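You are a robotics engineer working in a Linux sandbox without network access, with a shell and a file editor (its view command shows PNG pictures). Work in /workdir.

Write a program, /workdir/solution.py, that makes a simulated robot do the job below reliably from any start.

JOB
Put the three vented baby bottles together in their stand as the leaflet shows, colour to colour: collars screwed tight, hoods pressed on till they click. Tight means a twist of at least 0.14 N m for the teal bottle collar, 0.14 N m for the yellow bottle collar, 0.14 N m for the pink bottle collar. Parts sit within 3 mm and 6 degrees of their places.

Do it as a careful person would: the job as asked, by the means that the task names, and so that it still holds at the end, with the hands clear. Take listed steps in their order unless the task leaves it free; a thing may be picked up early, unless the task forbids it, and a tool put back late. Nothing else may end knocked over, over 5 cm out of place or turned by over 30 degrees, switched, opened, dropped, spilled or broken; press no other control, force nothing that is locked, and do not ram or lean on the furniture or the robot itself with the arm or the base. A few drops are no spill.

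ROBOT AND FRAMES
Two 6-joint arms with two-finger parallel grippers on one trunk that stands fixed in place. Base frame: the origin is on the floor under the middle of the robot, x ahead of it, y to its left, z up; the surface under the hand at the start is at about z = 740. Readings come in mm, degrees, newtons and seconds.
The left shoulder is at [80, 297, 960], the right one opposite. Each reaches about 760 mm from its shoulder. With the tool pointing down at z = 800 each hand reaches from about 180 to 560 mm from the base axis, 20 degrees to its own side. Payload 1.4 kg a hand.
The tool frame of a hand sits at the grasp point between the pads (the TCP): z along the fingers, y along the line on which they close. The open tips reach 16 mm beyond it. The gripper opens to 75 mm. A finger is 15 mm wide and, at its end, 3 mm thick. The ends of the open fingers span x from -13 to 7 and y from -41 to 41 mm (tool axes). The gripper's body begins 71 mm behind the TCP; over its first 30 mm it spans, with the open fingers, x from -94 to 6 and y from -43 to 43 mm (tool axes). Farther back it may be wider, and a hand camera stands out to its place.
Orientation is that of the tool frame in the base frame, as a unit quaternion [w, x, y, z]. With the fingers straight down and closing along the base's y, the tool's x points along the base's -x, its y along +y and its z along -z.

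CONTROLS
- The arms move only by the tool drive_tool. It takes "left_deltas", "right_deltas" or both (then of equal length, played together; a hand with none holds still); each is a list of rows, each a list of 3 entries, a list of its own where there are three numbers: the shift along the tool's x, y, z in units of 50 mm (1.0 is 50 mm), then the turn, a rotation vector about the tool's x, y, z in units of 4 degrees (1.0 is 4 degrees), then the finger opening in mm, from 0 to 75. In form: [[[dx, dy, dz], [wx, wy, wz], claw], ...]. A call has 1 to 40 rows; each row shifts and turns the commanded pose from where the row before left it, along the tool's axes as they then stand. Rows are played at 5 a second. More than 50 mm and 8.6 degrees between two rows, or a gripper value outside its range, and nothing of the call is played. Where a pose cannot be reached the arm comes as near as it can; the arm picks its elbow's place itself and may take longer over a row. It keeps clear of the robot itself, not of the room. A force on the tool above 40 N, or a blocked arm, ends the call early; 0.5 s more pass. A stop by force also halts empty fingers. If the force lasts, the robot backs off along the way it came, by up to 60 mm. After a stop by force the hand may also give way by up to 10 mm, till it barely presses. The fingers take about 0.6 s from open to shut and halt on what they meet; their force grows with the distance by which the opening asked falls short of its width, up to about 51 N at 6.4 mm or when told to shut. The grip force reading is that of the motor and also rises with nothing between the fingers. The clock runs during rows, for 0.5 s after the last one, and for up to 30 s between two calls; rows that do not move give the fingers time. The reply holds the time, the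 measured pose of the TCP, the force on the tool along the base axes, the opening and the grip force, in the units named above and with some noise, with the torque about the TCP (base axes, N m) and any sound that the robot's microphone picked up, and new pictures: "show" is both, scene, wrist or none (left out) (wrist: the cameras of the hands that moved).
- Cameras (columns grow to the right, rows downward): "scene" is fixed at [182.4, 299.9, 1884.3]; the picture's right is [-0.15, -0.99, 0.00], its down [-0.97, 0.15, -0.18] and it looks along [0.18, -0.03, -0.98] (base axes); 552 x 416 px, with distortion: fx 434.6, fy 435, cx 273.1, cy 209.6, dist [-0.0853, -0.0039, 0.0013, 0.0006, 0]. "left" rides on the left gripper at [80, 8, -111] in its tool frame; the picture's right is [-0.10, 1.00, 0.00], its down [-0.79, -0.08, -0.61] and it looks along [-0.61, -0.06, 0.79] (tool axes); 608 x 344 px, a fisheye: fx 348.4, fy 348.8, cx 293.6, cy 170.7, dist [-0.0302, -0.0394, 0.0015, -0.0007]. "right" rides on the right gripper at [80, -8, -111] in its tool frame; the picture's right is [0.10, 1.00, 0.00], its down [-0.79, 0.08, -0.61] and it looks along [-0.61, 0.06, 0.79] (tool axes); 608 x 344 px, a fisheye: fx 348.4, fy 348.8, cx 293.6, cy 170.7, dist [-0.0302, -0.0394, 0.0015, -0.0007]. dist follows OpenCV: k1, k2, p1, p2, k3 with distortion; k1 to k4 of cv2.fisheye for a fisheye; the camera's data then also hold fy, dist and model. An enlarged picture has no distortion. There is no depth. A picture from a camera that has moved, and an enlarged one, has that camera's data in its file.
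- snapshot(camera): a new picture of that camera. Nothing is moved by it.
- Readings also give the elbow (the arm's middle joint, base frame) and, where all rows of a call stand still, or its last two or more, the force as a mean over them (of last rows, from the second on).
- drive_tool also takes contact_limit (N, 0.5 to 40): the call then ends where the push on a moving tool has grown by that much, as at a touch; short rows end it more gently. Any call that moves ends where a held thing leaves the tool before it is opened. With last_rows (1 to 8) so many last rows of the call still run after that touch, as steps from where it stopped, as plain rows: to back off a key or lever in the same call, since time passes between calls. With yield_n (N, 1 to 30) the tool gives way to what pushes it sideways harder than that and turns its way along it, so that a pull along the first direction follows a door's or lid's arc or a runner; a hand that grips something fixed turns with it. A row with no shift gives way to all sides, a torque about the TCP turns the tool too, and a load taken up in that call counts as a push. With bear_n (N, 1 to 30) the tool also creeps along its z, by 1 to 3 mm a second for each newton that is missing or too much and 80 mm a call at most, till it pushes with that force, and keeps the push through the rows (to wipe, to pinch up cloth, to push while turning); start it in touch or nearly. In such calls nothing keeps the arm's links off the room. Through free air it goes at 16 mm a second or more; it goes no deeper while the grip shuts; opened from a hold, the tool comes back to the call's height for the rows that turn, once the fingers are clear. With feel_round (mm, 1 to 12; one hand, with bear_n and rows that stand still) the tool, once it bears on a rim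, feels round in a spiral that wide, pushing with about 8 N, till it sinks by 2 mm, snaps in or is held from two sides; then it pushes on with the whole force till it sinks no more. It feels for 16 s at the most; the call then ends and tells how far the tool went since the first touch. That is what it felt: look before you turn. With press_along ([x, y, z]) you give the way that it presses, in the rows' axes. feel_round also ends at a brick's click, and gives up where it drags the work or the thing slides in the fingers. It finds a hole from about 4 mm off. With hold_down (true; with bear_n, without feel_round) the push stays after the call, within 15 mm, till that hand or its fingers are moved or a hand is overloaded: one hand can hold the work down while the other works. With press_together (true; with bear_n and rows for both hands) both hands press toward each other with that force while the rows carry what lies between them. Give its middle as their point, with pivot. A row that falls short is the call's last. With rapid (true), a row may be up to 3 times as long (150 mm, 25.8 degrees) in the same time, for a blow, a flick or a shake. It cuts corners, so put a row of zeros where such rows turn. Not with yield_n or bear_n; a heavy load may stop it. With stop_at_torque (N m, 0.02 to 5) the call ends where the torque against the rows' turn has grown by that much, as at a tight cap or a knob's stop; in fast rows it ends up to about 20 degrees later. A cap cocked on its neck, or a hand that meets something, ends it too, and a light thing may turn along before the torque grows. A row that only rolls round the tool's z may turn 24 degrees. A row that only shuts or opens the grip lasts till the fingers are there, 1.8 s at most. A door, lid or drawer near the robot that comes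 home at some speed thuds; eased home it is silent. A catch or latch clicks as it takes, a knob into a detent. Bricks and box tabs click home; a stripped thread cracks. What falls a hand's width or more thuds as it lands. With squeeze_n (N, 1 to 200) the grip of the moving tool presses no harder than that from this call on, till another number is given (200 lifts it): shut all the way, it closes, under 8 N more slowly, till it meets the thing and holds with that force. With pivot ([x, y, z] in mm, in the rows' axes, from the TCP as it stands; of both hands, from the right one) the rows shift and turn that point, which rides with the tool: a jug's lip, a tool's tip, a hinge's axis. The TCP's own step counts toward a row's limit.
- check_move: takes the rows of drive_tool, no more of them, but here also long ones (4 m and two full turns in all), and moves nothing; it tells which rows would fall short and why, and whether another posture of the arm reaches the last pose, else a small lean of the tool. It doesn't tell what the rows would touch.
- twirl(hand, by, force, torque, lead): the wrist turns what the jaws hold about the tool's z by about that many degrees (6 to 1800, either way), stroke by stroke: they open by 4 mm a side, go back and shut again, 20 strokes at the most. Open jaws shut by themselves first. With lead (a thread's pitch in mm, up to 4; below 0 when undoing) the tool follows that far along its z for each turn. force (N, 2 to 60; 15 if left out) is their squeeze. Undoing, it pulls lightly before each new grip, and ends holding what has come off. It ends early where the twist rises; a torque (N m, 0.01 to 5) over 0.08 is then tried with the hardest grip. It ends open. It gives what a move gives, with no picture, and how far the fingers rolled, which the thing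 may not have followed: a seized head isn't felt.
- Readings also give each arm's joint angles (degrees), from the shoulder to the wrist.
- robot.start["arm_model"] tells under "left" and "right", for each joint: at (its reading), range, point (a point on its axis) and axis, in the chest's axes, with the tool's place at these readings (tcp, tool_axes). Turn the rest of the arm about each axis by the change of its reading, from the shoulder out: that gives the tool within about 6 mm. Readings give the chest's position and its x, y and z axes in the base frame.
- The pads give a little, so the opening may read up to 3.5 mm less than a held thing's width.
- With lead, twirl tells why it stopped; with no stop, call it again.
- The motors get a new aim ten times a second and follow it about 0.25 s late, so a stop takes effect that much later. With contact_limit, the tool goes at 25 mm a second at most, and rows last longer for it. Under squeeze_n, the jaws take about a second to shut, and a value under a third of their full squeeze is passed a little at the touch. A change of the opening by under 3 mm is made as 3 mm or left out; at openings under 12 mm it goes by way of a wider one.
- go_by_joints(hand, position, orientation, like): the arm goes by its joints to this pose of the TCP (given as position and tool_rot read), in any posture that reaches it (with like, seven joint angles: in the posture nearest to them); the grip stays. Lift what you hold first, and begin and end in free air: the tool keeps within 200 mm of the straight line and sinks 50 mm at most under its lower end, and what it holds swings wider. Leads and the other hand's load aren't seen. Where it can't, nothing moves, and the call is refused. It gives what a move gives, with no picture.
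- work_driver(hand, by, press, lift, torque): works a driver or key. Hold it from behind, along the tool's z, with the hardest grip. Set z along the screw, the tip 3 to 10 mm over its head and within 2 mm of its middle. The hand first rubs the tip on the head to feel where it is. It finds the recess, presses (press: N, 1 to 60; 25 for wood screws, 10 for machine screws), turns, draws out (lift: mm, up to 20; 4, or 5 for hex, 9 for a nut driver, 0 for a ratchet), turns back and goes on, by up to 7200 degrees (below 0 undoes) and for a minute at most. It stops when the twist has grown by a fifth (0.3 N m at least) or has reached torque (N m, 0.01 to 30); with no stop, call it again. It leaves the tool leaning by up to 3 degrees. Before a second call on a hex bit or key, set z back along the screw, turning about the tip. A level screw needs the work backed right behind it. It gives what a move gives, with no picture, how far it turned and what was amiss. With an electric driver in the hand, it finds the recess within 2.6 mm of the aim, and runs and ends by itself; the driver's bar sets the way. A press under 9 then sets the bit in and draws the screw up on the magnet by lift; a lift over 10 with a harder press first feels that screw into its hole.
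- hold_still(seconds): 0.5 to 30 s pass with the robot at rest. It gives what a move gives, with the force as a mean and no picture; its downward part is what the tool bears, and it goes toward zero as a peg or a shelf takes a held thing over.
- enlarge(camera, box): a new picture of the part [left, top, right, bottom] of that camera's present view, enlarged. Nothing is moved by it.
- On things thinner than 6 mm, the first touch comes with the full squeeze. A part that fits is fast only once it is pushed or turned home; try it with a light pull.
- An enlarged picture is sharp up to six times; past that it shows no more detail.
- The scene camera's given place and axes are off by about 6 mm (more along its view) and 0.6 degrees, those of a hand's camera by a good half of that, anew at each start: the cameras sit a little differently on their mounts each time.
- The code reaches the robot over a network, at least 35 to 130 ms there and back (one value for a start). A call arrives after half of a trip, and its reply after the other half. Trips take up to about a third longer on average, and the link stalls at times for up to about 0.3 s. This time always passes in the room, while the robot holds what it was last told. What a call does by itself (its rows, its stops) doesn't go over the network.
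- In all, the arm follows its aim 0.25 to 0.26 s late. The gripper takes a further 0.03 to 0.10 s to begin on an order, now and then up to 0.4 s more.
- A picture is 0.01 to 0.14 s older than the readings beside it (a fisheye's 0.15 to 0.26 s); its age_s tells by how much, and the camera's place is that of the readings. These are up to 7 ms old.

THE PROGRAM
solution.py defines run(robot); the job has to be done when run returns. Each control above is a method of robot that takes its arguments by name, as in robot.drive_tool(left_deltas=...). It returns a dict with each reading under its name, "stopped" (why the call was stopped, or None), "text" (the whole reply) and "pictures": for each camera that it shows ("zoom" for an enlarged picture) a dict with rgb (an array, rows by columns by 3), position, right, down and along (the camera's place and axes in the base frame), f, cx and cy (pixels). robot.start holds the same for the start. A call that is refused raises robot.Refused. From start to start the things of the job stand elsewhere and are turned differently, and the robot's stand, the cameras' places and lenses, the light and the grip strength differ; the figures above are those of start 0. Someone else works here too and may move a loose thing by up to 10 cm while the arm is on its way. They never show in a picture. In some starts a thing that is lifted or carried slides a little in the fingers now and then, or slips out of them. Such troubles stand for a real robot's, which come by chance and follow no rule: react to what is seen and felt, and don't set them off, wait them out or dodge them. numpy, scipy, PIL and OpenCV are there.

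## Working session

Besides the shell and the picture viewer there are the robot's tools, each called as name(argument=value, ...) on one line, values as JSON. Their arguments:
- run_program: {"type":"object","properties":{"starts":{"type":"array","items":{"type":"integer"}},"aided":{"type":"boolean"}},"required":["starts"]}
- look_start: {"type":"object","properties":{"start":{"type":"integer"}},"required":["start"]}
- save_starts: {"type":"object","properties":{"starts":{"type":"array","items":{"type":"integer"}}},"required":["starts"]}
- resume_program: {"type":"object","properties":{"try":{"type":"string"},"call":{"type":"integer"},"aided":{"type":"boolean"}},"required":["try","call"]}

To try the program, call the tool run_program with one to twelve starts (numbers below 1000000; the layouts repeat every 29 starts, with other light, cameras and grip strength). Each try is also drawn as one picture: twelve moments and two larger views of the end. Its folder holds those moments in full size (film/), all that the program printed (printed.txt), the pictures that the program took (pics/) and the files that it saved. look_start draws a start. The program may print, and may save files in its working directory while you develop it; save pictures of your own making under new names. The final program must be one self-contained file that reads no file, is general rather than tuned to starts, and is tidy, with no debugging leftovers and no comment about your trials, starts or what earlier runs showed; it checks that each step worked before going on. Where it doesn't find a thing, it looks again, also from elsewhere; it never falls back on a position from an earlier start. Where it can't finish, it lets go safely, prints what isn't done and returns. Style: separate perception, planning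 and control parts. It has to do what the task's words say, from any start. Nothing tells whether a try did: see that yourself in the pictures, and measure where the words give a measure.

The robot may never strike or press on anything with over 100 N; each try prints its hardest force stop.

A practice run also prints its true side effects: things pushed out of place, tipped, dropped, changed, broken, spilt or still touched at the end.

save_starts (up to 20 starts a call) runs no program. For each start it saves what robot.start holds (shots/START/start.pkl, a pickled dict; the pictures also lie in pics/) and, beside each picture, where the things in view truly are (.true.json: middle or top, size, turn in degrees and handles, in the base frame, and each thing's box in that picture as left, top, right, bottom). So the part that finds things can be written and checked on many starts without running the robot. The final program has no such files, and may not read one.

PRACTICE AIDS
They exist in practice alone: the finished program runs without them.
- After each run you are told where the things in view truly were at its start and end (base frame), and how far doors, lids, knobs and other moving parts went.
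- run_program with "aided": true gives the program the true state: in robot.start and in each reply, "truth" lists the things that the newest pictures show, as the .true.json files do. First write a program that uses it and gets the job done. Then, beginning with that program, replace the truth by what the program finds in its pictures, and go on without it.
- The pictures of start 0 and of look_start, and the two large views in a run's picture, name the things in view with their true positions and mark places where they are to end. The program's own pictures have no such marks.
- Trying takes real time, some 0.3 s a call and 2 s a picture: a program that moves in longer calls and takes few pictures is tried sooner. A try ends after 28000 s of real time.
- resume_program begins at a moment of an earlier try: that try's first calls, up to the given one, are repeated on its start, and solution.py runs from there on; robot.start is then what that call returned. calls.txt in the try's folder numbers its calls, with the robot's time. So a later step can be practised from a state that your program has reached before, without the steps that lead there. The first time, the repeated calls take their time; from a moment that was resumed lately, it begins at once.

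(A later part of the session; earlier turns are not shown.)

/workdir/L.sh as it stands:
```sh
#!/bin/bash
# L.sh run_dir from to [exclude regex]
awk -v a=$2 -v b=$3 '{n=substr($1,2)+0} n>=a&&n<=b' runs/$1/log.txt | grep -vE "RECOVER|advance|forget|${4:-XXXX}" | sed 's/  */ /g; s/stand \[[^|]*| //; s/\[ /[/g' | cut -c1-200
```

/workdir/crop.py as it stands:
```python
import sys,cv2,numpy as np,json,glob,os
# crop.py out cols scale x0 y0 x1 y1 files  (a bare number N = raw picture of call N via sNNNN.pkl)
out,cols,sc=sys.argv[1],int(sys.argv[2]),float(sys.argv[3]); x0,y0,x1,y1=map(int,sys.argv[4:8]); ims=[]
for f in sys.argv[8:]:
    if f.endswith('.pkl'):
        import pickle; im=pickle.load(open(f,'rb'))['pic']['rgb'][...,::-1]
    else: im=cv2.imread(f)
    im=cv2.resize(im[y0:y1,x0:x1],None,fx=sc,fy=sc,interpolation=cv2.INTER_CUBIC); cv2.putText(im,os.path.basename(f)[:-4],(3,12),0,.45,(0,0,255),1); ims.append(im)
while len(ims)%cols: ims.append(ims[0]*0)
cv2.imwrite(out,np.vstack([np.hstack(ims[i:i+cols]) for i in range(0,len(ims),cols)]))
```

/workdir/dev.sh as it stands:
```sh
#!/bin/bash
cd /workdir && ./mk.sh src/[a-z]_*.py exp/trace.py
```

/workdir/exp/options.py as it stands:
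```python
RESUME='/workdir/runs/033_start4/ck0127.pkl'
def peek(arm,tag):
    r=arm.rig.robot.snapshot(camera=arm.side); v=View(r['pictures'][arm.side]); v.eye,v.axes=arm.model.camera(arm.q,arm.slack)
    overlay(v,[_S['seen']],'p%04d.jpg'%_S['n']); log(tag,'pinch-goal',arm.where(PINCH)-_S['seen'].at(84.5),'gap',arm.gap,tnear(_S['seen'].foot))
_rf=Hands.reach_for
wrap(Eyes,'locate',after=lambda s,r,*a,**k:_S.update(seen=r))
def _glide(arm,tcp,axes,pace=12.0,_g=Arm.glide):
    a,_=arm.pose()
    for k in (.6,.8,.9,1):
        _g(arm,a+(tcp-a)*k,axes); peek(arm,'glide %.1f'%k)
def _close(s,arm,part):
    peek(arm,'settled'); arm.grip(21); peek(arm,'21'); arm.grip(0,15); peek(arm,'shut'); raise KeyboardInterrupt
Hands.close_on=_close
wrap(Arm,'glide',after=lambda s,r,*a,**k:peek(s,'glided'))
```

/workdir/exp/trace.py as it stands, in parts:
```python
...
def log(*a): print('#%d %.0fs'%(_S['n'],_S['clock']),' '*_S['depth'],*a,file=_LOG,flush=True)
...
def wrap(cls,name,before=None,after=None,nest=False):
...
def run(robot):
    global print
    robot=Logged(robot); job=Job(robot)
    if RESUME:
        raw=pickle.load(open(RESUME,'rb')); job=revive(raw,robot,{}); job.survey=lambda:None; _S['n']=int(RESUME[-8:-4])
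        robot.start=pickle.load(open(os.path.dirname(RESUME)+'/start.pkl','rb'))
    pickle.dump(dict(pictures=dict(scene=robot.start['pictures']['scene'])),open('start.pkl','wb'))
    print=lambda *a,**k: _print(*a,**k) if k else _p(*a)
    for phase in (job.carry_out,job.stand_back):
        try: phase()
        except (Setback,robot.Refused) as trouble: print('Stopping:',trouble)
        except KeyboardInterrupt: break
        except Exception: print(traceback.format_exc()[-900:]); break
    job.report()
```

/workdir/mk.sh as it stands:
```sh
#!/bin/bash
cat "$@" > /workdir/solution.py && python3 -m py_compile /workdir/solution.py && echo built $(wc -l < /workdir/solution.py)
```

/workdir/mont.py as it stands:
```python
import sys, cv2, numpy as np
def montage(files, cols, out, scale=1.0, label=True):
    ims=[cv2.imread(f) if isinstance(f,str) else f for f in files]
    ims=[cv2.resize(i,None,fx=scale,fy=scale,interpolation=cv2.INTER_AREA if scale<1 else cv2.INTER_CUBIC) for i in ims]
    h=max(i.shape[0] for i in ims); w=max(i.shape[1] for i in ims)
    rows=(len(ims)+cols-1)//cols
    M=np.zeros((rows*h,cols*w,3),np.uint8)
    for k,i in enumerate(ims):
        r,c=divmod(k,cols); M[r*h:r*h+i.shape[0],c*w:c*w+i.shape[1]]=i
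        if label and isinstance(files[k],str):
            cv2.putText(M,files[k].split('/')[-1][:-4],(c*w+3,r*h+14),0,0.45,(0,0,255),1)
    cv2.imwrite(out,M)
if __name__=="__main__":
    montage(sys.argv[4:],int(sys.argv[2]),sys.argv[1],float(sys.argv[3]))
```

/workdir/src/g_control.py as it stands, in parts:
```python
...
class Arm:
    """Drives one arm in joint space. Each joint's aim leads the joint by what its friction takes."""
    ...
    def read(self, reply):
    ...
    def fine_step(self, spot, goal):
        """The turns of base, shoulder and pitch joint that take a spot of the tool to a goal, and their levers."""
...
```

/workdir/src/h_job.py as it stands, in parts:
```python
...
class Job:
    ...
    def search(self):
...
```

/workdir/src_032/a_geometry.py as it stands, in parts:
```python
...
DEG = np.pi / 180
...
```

resume_program(try="033_start4", call=127, aided=true)

```text
start 4: the program ran to its end; ended at 243 s after 0 calls; force stops 0; side effects: none; picture: runs/034_start4/film.png
truly, at the start (base frame, mm): bottle stand middle [450.0, 233.0, 756.0], turned -86.0 degrees; teal vented bottle middle [237.0, 334.0, 794.0], turned 165.0 degrees; vent tube middle [472.0, 607.0, 783.0], turned -99.0 degrees; latex teat middle [336.0, -79.0, 760.0], turned -41.0 degrees; yellow vented bottle middle [338.0, 156.0, 794.0], turned 126.0 degrees; vent tube middle [614.0, 495.0, 783.0], turned -170.0 degrees; latex teat middle [479.0, 1.0, 760.0], turned -46.0 degrees; pink vented bottle middle [393.0, 417.0, 794.0], turned -35.0 degrees; vent tube middle [547.0, 286.0, 783.0], turned 129.0 degrees; latex teat middle [397.0, 2.0, 760.0], turned -61.0 degrees; teal bottle collar middle [257.0, 93.0, 750.0], turned 175.0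 degrees; teal teat hood middle [587.0, -76.0, 762.0], turned 87.0 degrees; yellow bottle collar middle [247.0, 175.0, 750.0], turned 33.0 degrees; yellow teat hood middle [538.0, -262.0, 762.0], turned -143.0 degrees; pink bottle collar middle [551.0, 83.0, 750.0], turned 167.0 degrees; pink teat hood middle [565.0, 213.0, 762.0], turned -76.0 degrees
truly, at the end (base frame, mm): bottle stand middle [450.0, 233.0, 756.0], turned -86.0 degrees; teal vented bottle middle [444.0, 313.0, 802.0], turned -144.0 degrees; vent tube middle [472.0, 607.0, 783.0], turned -99.0 degrees; latex teat middle [336.0, -79.0, 760.0], turned -41.0 degrees; yellow vented bottle middle [449.0, 232.0, 802.0], turned 96.0 degrees; vent tube middle [614.0, 495.0, 783.0], turned -170.0 degrees; latex teat middle [479.0, 1.0, 760.0], turned -46.0 degrees; pink vented bottle middle [455.0, 152.0, 802.0], turned -77.0 degrees; vent tube middle [456.0, 152.0, 827.0], turned 111.0 degrees; latex teat middle [397.0, 2.0, 760.0], turned -61.0 degrees; teal bottle collar middle [257.0, 93.0, 750.0], turned 175.0 degrees; teal teat hood middle [587.0, -76.0, 762.0], turned 87.0 degrees; yellow bottle collar middle [247.0, 175.0, 750.0], turned 33.0 degrees; yellow teat hood middle [538.0, -262.0, 762.0], turned -143.0 degrees; pink bottle collar middle [551.0, 83.0, 750.0], turned 167.0 degrees; pink teat hood middle [565.0, 213.0, 762.0], turned -76.0 degrees
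Traceback (most recent call last):
  File "solution.py", line 2224, in run
    try: phase()
         ~~~~~^^
  File "solution.py", line 1970, in carry_out
    self.advance(step)
    ~~~~~~~~~~~~^^^^^^
  File "solution.py", line 2131, in g
    if before: before(self,*a,**k)
               ~~~~~~^^^^^^^^^^^^^
  File "solution.py", line 2210, in _ck
    Pick(open('ck%04d.pkl'%_S['n'],'wb')).dump(s); log('== advance',step,'cpu %.0f'%time.process_time())
    ~~~~~~~~~~~~~~~~~~~~~~~~~~~~~~~~~~~~~~~~~~^^^
AttributeError: Can't get local object 'run.<locals>.<lambda>'

Not done: teal vent, yellow vent, teal teat, yellow teat, pink teat, teal collar, yellow collar, pink collar, teal hood, yellow hood, pink hood.
```

```bash
cd /workdir && sed -i 's/job.survey=lambda:None/Job.survey=lambda s:None/' exp/trace.py && ./dev.sh
```

```text
built 2228
```

resume_program(try="033_start4", call=127, aided=true)

```text
start 4: the program ran to its end; ended at 257 s after 12 calls; force stops 0; side effects: fb vent2 is still touched; picture: runs/035_start4/film.png
truly, at the start (base frame, mm): bottle stand middle [450.0, 233.0, 756.0], turned -86.0 degrees; teal vented bottle middle [237.0, 334.0, 794.0], turned 165.0 degrees; vent tube middle [472.0, 607.0, 783.0], turned -99.0 degrees; latex teat middle [336.0, -79.0, 760.0], turned -41.0 degrees; yellow vented bottle middle [338.0, 156.0, 794.0], turned 126.0 degrees; vent tube middle [614.0, 495.0, 783.0], turned -170.0 degrees; latex teat middle [479.0, 1.0, 760.0], turned -46.0 degrees; pink vented bottle middle [393.0, 417.0, 794.0], turned -35.0 degrees; vent tube middle [547.0, 286.0, 783.0], turned 129.0 degrees; latex teat middle [397.0, 2.0, 760.0], turned -61.0 degrees; teal bottle collar middle [257.0,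 93.0, 750.0], turned 175.0 degrees; teal teat hood middle [587.0, -76.0, 762.0], turned 87.0 degrees; yellow bottle collar middle [247.0, 175.0, 750.0], turned 33.0 degrees; yellow teat hood middle [538.0, -262.0, 762.0], turned -143.0 degrees; pink bottle collar middle [551.0, 83.0, 750.0], turned 167.0 degrees; pink teat hood middle [565.0, 213.0, 762.0], turned -76.0 degrees
truly, at the end (base frame, mm): bottle stand middle [450.0, 233.0, 756.0], turned -86.0 degrees; teal vented bottle middle [444.0, 313.0, 802.0], turned -144.0 degrees; vent tube middle [472.0, 607.0, 783.0], turned -99.0 degrees; latex teat middle [336.0, -79.0, 760.0], turned -41.0 degrees; yellow vented bottle middle [449.0, 232.0, 802.0], turned 96.0 degrees; vent tube middle [615.0, 494.0, 784.0], turned -170.0 degrees; latex teat middle [479.0, 1.0, 760.0], turned -46.0 degrees; pink vented bottle middle [455.0, 152.0, 802.0], turned -77.0 degrees; vent tube middle [456.0, 152.0, 827.0], turned 111.0 degrees; latex teat middle [397.0, 2.0, 760.0], turned -61.0 degrees; teal bottle collar middle [257.0, 93.0, 750.0], turned 175.0 degrees; teal teat hood middle [587.0, -76.0, 762.0], turned 87.0 degrees; yellow bottle collar middle [247.0, 175.0, 750.0], turned 33.0 degrees; yellow teat hood middle [538.0, -262.0, 762.0], turned -143.0 degrees; pink bottle collar middle [551.0, 83.0, 750.0], turned 167.0 degrees; pink teat hood middle [565.0, 213.0, 762.0], turned -76.0 degrees
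Not done: teal vent, yellow vent, teal teat, yellow teat, pink teat, teal collar, yellow collar, pink collar, teal hood, yellow hood, pink hood.
```

```bash
cd /workdir && ./L.sh 035_start4 127 160; python3 crop.py tmp/o.png 4 2.4 230 30 390 190 runs/035_start4/p0*.jpg
```

```text
#127 0s PICK Move(1 left vent@[623.7 481.6 740. ] lean34 )
#134 253s glided pinch-goal [-0.5 -1.9 0.4] gap 31.9 tube [614 495 783] t0 z740.0
#135 253s settled pinch-goal [-0.5 -1.9 0.4] gap 31.9 tube [614 495 783] t0 z740.0
#137 256s 21 pinch-goal [-0.3 -2.3 0.3] gap 19.9 tube [614 495 783] t0 z740.0
#139 257s shut pinch-goal [-0.2 -2.2 0.4] gap 13.0 tube [615 494 784] t1 z740.0
#139 257s >>> Not done: teal vent, yellow vent, teal teat, yellow teat, pink teat, teal collar, yellow collar, pink collar, teal hood, yellow hood, pink hood.
```

View /workdir/tmp/o.png

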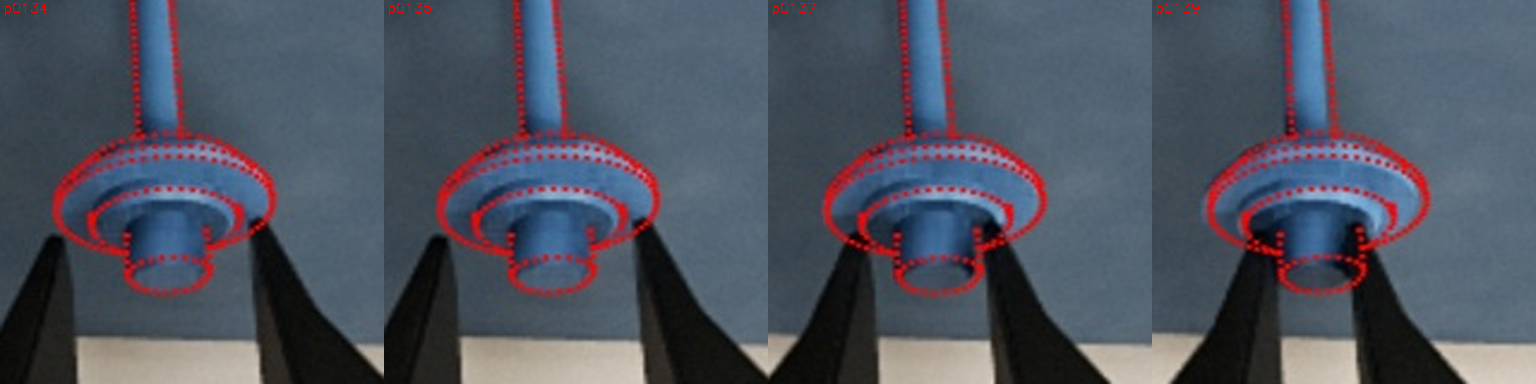

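```bash
cd /workdir && ./L.sh 033_start2 255 290 "sight|settle"; echo; ./L.sh 033_start3 50 100 "settle"; echo; grep -n "hood" runs/033_start1/log.txt | sed 's/  */ /g; s/\[ /[/g' | grep -v advance| cut -c1-150 | awk -F'#' '{split($2,a," "); if(a[1]<830) print "#"$2}' | tail -32
```

```text
#255 514s gap 25.2
#256 516s INSERT left yellow well@[484.1 237.2 739.9]
#260 522s locate yellow bottle q0.59 n98 d [0.6 -1.3 1.4] 
#264 527s lowered True F [-3.2 0.4 1.3]
#267 532s onseat teat q0.80 n87 d [0.3 -0.1 0.5] ax [-0.1 0.2] 
#267 532s truth: tube [484 249 827] t0 z784.0 | bottle [483 249 802] t0 z748.0 | teat [484 249 878] t0 z858.0
#267 532s PICK Move(2 left teat@[668.8 56.2 740. ] lean40 )
#278 556s >>> Trying again: the way leads out of reach.
#279 558s >>> Stopping: the way leads out of reach
#279 558s >>> Stopping: the way leads out of reach
#279 558s >>> Not done: pink teat, teal collar, yellow collar, pink collar, teal hood, yellow hood, pink hood.

#54 122s held q [72 72 60 47 51] d [-0.1 -0. -0.1] ang 0.1 
#54 122s sight bottle lean 22 est [-0.3 -0.1 -0.1] tilt [0.2 -0. ] q73
#54 122s lowered True F [3.1 -0.2 5.8]
#57 127s onseat pink bottle q0.66 n142 d [0. 0.3 0.4] ax [-0.2 -0.3] 
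#57 127s truth: bottle [605 259 802] t0 z748.0
#57 127s PICK Move(0 left yellow bottle@[363.1 373.1 740. ] lean15 )
#66 144s gap 51.2
#67 146s INSERT left yellow well@[518.1 254.9 740. ]
#71 152s held q [61 61 40 28 48] d [-0. 0.1 0.3] ang 0.1 
#71 152s sight bottle lean 15 est [-1.4 2.2 36.2] tilt [0.2 0.1] q61
#73 155s held q [55 55 39 50 29] d [-0. -0. -0.] ang 0.2 
#73 155s sight bottle lean 15 est [-4. 1.1 29.1] tilt [0.4 0.2] q56
#77 163s held q [59 59 32 47 21] d [0. 0. -0.] ang 0.0 
#77 163s sight bottle lean 15 est [1.3 -0.5 26.9] tilt [-0.8 0.3] q60
#80 168s held q [47 38 47 35 52] d [0. 0. 0.] ang 0.0 FAILED
#80 168s >>> Trying again: the yellow bottle is not to be seen in the fingers.
#82 173s INSERT left yellow well@[517.8 254.9 740. ]
#86 179s held q [58 58 37 26 46] d [0. 0. -0.] ang 0.1 
#86 179s sight bottle lean 15 est [-2. 1.6 36.8] tilt [0.2 0.2] q59
#88 181s held q [58 58 33 48 35] d [-0.1 0. -0. ] ang 0.3 
#88 181s sight bottle lean 15 est [-6.2 0.9 27.5] tilt [0.9 0.3] q59
#92 189s held q [58 58 35 38 22] d [0. -0.1 0. ] ang 0.2 
#92 189s sight bottle lean 15 est [2.3 -0.2 27.5] tilt [-0.7 0.3] q58
#95 195s held q [48 48 42 39 45] d [0. 0. 0.] ang 0.0 FAILED
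#95 195s >>> Trying again: the yellow bottle is not to be seen in the fingers.
#97 199s INSERT left yellow well@[517.9 255. 739.9]

#660 1362s sight hood lean 30 est [-0.7 0. -1.2] tilt [1.9 0.1] ERR [0.5 -0.8 -0.7] truetilt 0 q83
#667 1374s PICK Move(3 left teal hood@[560. -133.4 740.1] lean45 )
#689 1427s sight hood lean 45 est [-1.2 -3.3 52.3] tilt [-0.2 -0. ] ERR [-0.9 -0.5 0.8] truetilt 0 q94
#691 1430s sight hood lean 45 est [-0.5 -1.7 11.1] tilt [-0.3 -0.2] ERR [-0.5 -0.4 -0.4] truetilt 0 q86
#699 1447s sight hood lean 44 est [2.3 1. 13.5] tilt [-1.6 -0.5] ERR [-0.6 0.3 -0.1] truetilt 1 q94
#701 1449s sight hood lean 45 est [0.9 -1.3 2.2] tilt [1.1 -0.5] ERR [0.1 0.1 -1.3] truetilt 1 q97
#703 1452s sight hood lean 44 est [2. -1.7 11.3] tilt [-1.2 0.2] ERR [-0.4 0.7 -0.2] truetilt 1 q94
#712 1471s sight hood lean 44 est [2.2 -1.1 11.8] tilt [-1.6 0.1] ERR [-0.4 -0.1 -0.7] truetilt 1 q97
#719 1485s sight hood lean 45 est [1. -1.6 2.9] tilt [0.7 -0.1] ERR [0.7 -0.9 -0.6] truetilt 0 q90
#721 1487s sight hood lean 44 est [0.5 -1.9 12.1] tilt [-1.3 -0.1] ERR [0.2 -0.5 -0.4] truetilt 1 q97
#728 1502s sight hood lean 44 est [3.8 1.6 15.1] tilt [-2.1 -0.5] ERR [0.5 -0.5 -0.4] truetilt 2 q85
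#730 1504s sight hood lean 46 est [1.8 -1.6 3.5] tilt [0.8 -0.4] ERR [0.1 -0.8 -1. ] truetilt 0 q89
#732 1506s sight hood lean 44 est [1. -2.2 13.1] tilt [-1.4 -0.3] ERR [0. -0.1 -0.4] truetilt 1 q95
#739 1521s sight hood lean 44 est [1.5 0.7 14. ] tilt [-1.8 -0.7] ERR [0. -0.1 -0.6] truetilt 1 q94
#741 1524s sight hood lean 45 est [0.5 -3.5 3.8] tilt [0.5 -0.6] ERR [-0.4 -0.7 -0.7] truetilt 0 q87
#741 1524s >>> Trying again: the teal hood doesn't click.
#747 1534s sight hood lean 45 est [-2.7 -5.2 49.5] tilt [0.2 -0.3] ERR [-0.7 -1.3 -0. ] truetilt 1 q89
#749 1537s sight hood lean 45 est [-1.2 -3. 11.3] tilt [0.9 -0.6] ERR [-0.5 -0.5 -0.2] truetilt 1 q81
#758 1556s sight hood lean 44 est [2.8 -0.2 14.4] tilt [-1.3 -1.1] ERR [-0.5 -0.3 -0.1] truetilt 2 q89
#765 1571s sight hood lean 45 est [1.4 -5. 3.4] tilt [0.5 -1.2] ERR [0.9 0.3 -1.1] truetilt 1 q91
#767 1573s sight hood lean 45 est [-1.1 -4.2 8.2] tilt [0.2 -0.5] ERR [0.9 -0.4 -1.3] truetilt 1 q85
#775 1590s sight hood lean 45 est [1.6 1.5 9.6] tilt [-1.2 -2.8] ERR [0.3 -0.2 -0.9] truetilt 3 q84
#782 1604s sight hood lean 46 est [1.7 -5.6 3.4] tilt [0.2 -3.3] ERR [0.6 -0.3 -1.1] truetilt 3 q83
#784 1607s sight hood lean 45 est [-2.5 -5.3 6.3] tilt [0.1 -0.9] ERR [1.1 -0.3 -1.2] truetilt 1 q87
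#793 1626s sight hood lean 45 est [-0. 2. 5.5] tilt [-0.9 -4.3] ERR [0.2 -0.5 -1.1] truetilt 4 q90
#802 1645s sight hood lean 45 est [1.4 -3. 1.8] tilt [-0.6 -7.8] ERR [0.8 -0.3 -0.9] truetilt 8 q89
#804 1648s sight hood lean 45 est [-2.5 -5.8 7.2] tilt [0.3 -0.7] ERR [0.5 -0. -1.3] truetilt 1 q85
#813 1667s sight hood lean 46 est [-1.4 0.3 4.5] tilt [-0.3 -4.9] ERR [0.1 -0.5 -1. ] truetilt 5 q89
#815 1669s sight hood lean 46 est [-0.2 -6.1 2.8] tilt [0.1 -5.3] ERR [-0.3 0.4 -0.8] truetilt 5 q90
#815 1669s >>> Trying again: the teal hood doesn't click.
#821 1680s sight hood lean 45 est [-1.6 -7.4 51.6] tilt [-0.3 -0.5] q91
#823 1683s sight hood lean 45 est [-1.1 -7.3 11.5] tilt [0.2 -0.4] q85
```

```bash
cd /workdir && ./L.sh 033_start1 667 745 "sight|held q"; python3 mont.py tmp/o.png 3 0.85 runs/033_start1/v0{689,691,699,701,719,741}.jpg runs/033_start3/v00{71,80}.jpg runs/033_start3/f0080.jpg
```

```text
#667 1374s PICK Move(3 left teal hood@[560. -133.4 740.1] lean45 )
#682 1413s settle x8 step mm [0.6 1.1 -4.2]
#684 1416s gap 49.8
#685 1418s INSERT left teal well@[416.5 183.3 739.8]
#689 1427s locate teal capped q0.64 n91 d [0.4 -0. -0.1] 
#698 1447s settle x7 step mm [-0.1 11.2 -0.1]
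#701 1449s lowered False F [-1.8 0.3 1.4]
#711 1471s settle x8 step mm [1.4 9. -0.4]
#717 1483s settle x5 step mm [-0.1 9.9 -0. ]
#719 1485s lowered False F [-1.3 0.2 1.6]
#727 1502s settle x6 step mm [-0.6 12.8 -0.3]
#730 1504s lowered False F [-0.7 1.8 1.7]
#738 1521s settle x6 step mm [0.5 11.4 -0.2]
#741 1524s lowered False F [-0.7 0.9 2.5]
#741 1524s >>> Trying again: the teal hood doesn't click.
#743 1527s INSERT left teal well@[416.4 183.1 739.8]
```

View /workdir/tmp/o.png

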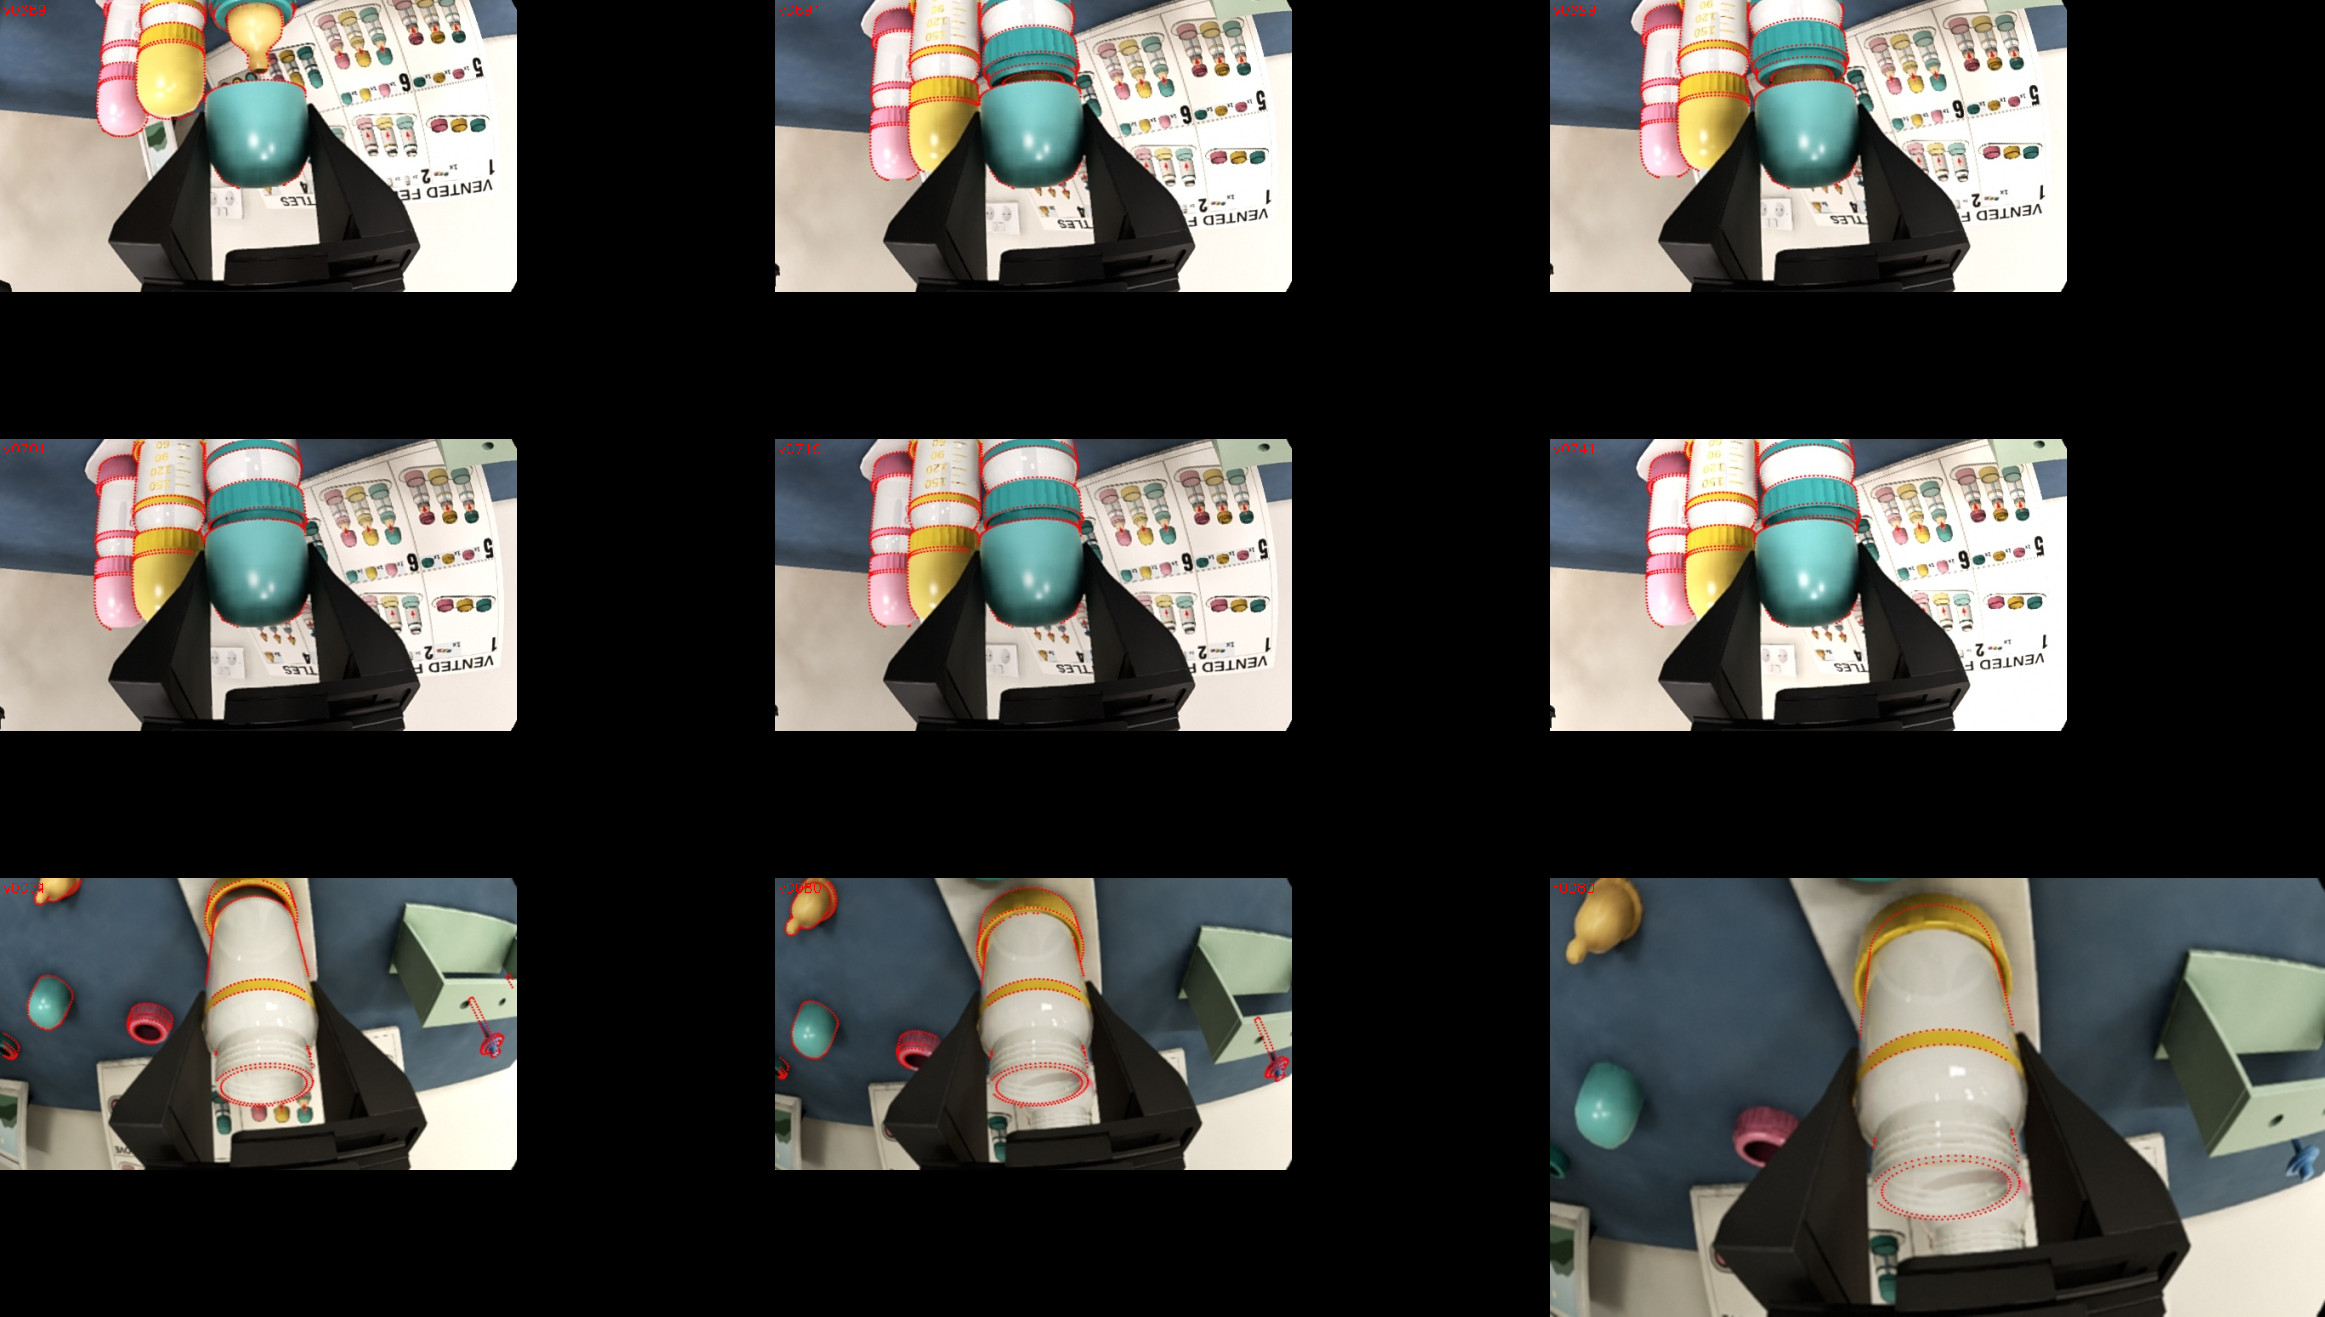

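```bash
cd /workdir && cat > tmp/stats.py <<'EOF'
import sys,glob,re,collections,numpy as np
np.set_printoptions(precision=1,suppress=True,linewidth=200)
R=collections.defaultdict(list); S=[]
for pat in sys.argv[1:]:
  for f in sorted(glob.glob('/workdir/runs/%s*/log.txt'%pat)):
    L=open(f).read().split('\n'); k=0
    for i,l in enumerate(L):
        if 'INSERT' in l: k=0
        if 'settle' in l: S.append(int(re.search(r'x(\d+)',l)[1]))
        if 'lowered' in l:
            m=re.search(r'sight (\w+) lean (\d+) est \[(.*?)\]',L[i-1])
            if m and k==0 and not('033_start1' in f and i>330): R[m[1]].append([*map(float,m[3].split()),'True' in l,int(m[2])])
            k+=1
for k,v in R.items():
    v=np.array(v); print(k,len(v),'ok %.2f'%v[:,3].mean(),'mean',v[:,:3].mean(0),'std',v[:,:3].std(0),'fails',v[v[:,3]==0][:,[0,1,2,4]].tolist())
print('settle calls',sorted(collections.Counter(S).items()))
EOF
python3 tmp/stats.py 032_start0 033; cat > exp/options.py <<'EOF'
RESUME='/workdir/runs/033_start1/ck0667.pkl'
_st=Arm.settle
def _settle(s,spot,goal,*a):
    _S['goal']=spot,goal; log('start',np.prod(s.fine_step(spot,goal),0)[Arm.FINE],'q',s.q/DEG,'levers',s.fine_step(spot,goal)[1])
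    try: return _st(s,spot,goal,*a)
    finally: _S['goal']=None
Arm.settle=_settle
def _fo0(s,*a,**k): _S['q0']=s.q
def _fo(s,r,path,*a,**k):
    with np.printoptions(precision=2):
        log(' f want',(path[-1]-_S['q0'])/DEG,'miss',(s.q-path[-1])/DEG,np.prod(s.fine_step(*_S['goal']),0)[Arm.FINE] if _S.get('goal') else '')
    if _S['n']>722: raise KeyboardInterrupt
wrap(Arm,'follow',_fo0,_fo)
EOF
./dev.sh; ls runs/033_start1/ck06*
```

```text
bottle 15 ok 1.00 mean [-0.2 -0.   0.4] std [0.8 0.6 0.3] fails []
vent 12 ok 1.00 mean [-0.4 -0.2  0.2] std [0.5 0.4 0.5] fails []
teat 8 ok 1.00 mean [-0.  -0.1  1.5] std [0.7 0.5 1.8] fails []
collar 6 ok 1.00 mean [ 0.2  0.2 -0.5] std [0.4 0.3 0.4] fails []
capped 6 ok 1.00 mean [-1.8 -0.9 -0.2] std [0.7 0.3 0.4] fails []
hood 5 ok 1.00 mean [ 0.3 -0.1 -1.3] std [0.7 0.2 0.6] fails []
settle calls [(1, 47), (2, 30), (3, 19), (4, 8), (5, 5), (6, 8), (7, 14), (8, 75)]
built 2228
runs/033_start1/ck0603.pkl
runs/033_start1/ck0631.pkl
runs/033_start1/ck0639.pkl
runs/033_start1/ck0667.pkl
```

resume_program(try="033_start1", call=667, aided=true)

```text
start 1: the program ran to its end; ended at 1469 s after 43 calls; force stops 0; side effects: none; picture: runs/036_start1/film.png
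truly, at the start (base frame, mm): bottle stand middle [420.0, 99.0, 756.0], turned -90.0 degrees; teal vented bottle middle [270.0, 411.0, 794.0], turned 73.0 degrees; vent tube middle [239.0, 213.0, 783.0], turned -145.0 degrees; latex teat middle [189.0, -92.0, 760.0], turned 125.0 degrees; yellow vented bottle middle [534.0, 137.0, 794.0], turned -63.0 degrees; vent tube middle [262.0, 341.0, 783.0], turned -13.0 degrees; latex teat middle [539.0, -253.0, 760.0], turned -170.0 degrees; pink vented bottle middle [363.0, 427.0, 794.0], turned -89.0 degrees; vent tube middle [491.0, 500.0, 783.0], turned -174.0 degrees; latex teat middle [225.0, 103.0, 760.0], turned 77.0 degrees; teal bottle collar middle [296.0, -234.0, 750.0], turned -119.0 degrees; teal teat hood middle [558.0, -140.0, 762.0], turned 178.0 degrees; yellow bottle collar middle [281.0, -26.0, 750.0], turned -59.0 degrees; yellow teat hood middle [484.0, -387.0, 762.0], turned 41.0 degrees; pink bottle collar middle [319.0, -361.0, 750.0], turned 34.0 degrees; pink teat hood middle [528.0, 2.0, 762.0], turned 87.0 degrees
truly, at the end (base frame, mm): bottle stand middle [418.0, 99.0, 756.0], turned -90.0 degrees; teal vented bottle middle [417.0, 179.0, 802.0], turned 15.0 degrees; vent tube middle [418.0, 180.0, 827.0], turned -167.0 degrees; yellow vented bottle middle [418.0, 100.0, 802.0], turned -152.0 degrees; vent tube middle [418.0, 100.0, 827.0], turned 174.0 degrees; pink vented bottle middle [418.0, 18.0, 802.0], turned 154.0 degrees; vent tube middle [418.0, 18.0, 827.0], turned 69.0 degrees; teal bottle collar middle [417.0, 179.0, 855.0], turned 27.0 degrees; teal teat hood middle [417.0, 179.0, 881.0], turned 167.0 degrees; yellow bottle collar middle [418.0, 100.0, 855.0], turned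 52.0 degrees; yellow teat hood middle [418.0, 100.0, 881.0], turned 102.0 degrees; pink bottle collar middle [418.0, 18.0, 855.0], turned -114.0 degrees; pink teat hood middle [418.0, 18.0, 881.0], turned 116.0 degrees; vent drying holder middle [470.0, 370.0, 781.0], turned -90.0 degrees
All three bottles are put together.
```

```bash
cd /workdir && ./L.sh 036_start1 670 712 "held q|locate" | sed 's/ERR.*//; s/0\.0*\([] ]\)/0\1/g'
```

```text
#672 1390s f want [3.74 9.33 10.06 -34.45 -1.34 8.68] miss [-0.24 0.37 -0.25 0.15 -0.16 -0.08] 
#674 1393s f want [2.2 20.34 -28.67 7.75 1.53 1.54] miss [-0.27 0.42 -0.26 -0.06 -0.33 0.06] 
#674 1393s start [2. -0.8 0.1] q [-44.8 76.1 40.2 18.4 -13.8 -13.8] levers [669. 677.4 0 252.6 0 0 ]
#675 1395s f want [-0.08 0 0 0 0 0 ] miss [-0.24 0.04 -0.19 0.1 -0.19 -0 ] [2.21 -0.13 0.25]
#676 1398s f want [0.26 0 0 0 0 0 ] miss [-0.29 -0.01 0.61 -0.09 0 -0 ] [2.53 -3.02 -1.68]
#677 1400s f want [0.38 -0.36 0 0 0 0 ] miss [-0.16 0.28 0.41 -0 -0 -0.1 ] [0.09 -4.12 -3.19]
#678 1403s f want [0 -0.59 0 -1.01 0 0 ] miss [-0 0.09 -0.09 -0.37 -0 0 ] [0.13 2.26 3.26]
#679 1406s f want [0 0.03 0 0.75 0 0 ] miss [-0.03 -0.24 0.68 -0.56 0.01 -0 ] [0.47 1.55 -0.18]
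#680 1408s f want [0 0.02 0 0 0 0 ] miss [-0.01 0.27 0.5 0.01 0 -0 ] [0.63 -4.26 -2.16]
#681 1411s f want [0 -0.62 0 -0.68 0 0 ] miss [-0.05 -0.25 0.53 -0.9 -0.01 0 ] [1.22 3.42 2.72]
#682 1414s f want [0 0.15 0 0.67 0 0 ] miss [-0.04 -0.16 0.78 -0.39 0.01 -0 ] [1.73 -0.1 -1.65]
#682 1414s settle x8 step mm [1.7 -0.1 -1.6]
#684 1417s gap 49.8
#685 1419s f want [-0.47 -7.96 9.31 -1.38 -0.54 -0.48] miss [-0.31 0.44 0.38 0.08 -0.17 0.08] 
#685 1419s INSERT left teal well@[416.5 183.3 739.8]
#686 1424s f want [12.03 -72.93 71.41 28.03 16.66 20 ] miss [-0.34 -0.17 0.2 0.07 -0.45 -0.4 ] 
#688 1428s f want [21.14 0.75 4.55 -31.88 15.38 12.65] miss [-0.64 -0.55 0.53 0.07 -0.78 -0.05] 
#689 1428s sight hood lean 45 est [-0.6 -3.6 51.7] tilt [0.1 -0.2] 
#690 1431s f want [0.51 4.76 5.53 -10.23 0.43 0.19] miss [-0.5 -0.36 0.38 0.03 -0.43 0.01] 
#691 1431s sight hood lean 46 est [-0.8 -2.5 11.1] tilt [0.5 -0 ] 
#691 1431s start [1.9 11.5 -5.2] q [-13.7 -1.3 135.5 0.8 16.1 18.1] levers [380.7 370.8 0 264.4 0 0 ]
#692 1434s f want [0.03 0 0 -1.08 0 0 ] miss [-0.41 -0.08 -0.01 -0.43 -0.11 0 ] [2.34 11.96 2.07]
#693 1436s f want [0.49 0 0 0.63 0 0 ] miss [-0.43 -0 0 -0.53 0.02 -0.1 ] [2.1 12.02 1.54]
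#694 1439s f want [0.58 0 0 0.65 0 0 ] miss [-0.46 -0 0.01 -0.34 -0.01 0 ] [1.23 11.99 0.04]
#695 1441s f want [0.53 0 0 0 0 0 ] miss [-0.53 -0.01 -0 0 0 0.1 ] [1.18 12.01 0.09]
#696 1443s f want [0.59 0 0 0 0 0 ] miss [-0.68 -0 0 0 -0.1 0 ] [1.43 11.96 0.11]
#697 1446s f want [0.71 0 0 0 0 0 ] miss [-0.63 -0.02 0.06 -0.02 0.01 -0 ] [0.89 11.96 -0.16]
#698 1448s f want [0.69 0 0 0 0 0 ] miss [-0.5 -0.07 0.02 0.01 0 -0 ] [-0.36 12.37 -0.32]
#698 1448s settle x7 step mm [-0.4 12.4 -0.3]
#699 1448s sight hood lean 45 est [2.2 1.7 14.1] tilt [-1.2 -1. ] 
#699 1448s start [-0.7 11.8 -0.1] q [-13.7 -1.5 135.6 -0.3 15.9 18.1] levers [380.8 370.8 0 264.6 0 0 ]
#700 1451s f want [0 2.91 0 0 0 0 ] miss [-0.2 -0.52 0.09 -0.1 0 -0.1 ] 
#701 1451s sight hood lean 45 est [0.1 -0.2 -0.6] tilt [0.8 -0.6] 
#701 1451s lowered True F [-0.6 0.4 0.9]
#703 1454s f want [-0.02 -0 0 0 -0.09 -0 ] miss [-0.18 0.13 0.25 0.43 -0.31 -0.1 ] 
#704 1455s f want [0.18 -0.13 -0.25 -0.43 0.31 0.1 ] miss [-0.18 0.19 0.5 0.6 -0.31 -0.1 ] 
#705 1456s f want [0.18 -0.19 -0.5 -0.6 0.31 0.1 ] miss [0.02 0.52 0.72 0.81 -0.31 -0.1 ] 
#706 1458s [drive_tool] ['heard: snap']
#706 1458s f want [-0.02 -0.52 -0.72 -0.81 0.31 0.1 ] miss [-0.26 0.93 0.83 0.91 -0.42 -0.1 ] 
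#707 1460s f want [0 0 0 0 0 0] miss [0 -0.85 -0.64 -0.92 -0.1 0.1 ] 
#707 1460s pressed True
#709 1464s f want [4.75 -16.84 0.04 18.02 3.07 3.81] miss [-0.46 -0.54 0.78 -0.41 -0.66 -0.01] 
#710 1469s f want [74.9 -18.6 -6.69 52.81 -17.8 -21.8 ] miss [0.5 -1.01 0.58 -0 0.2 0.7 ] 
#710 1469s >>> All three bottles are put together.
```

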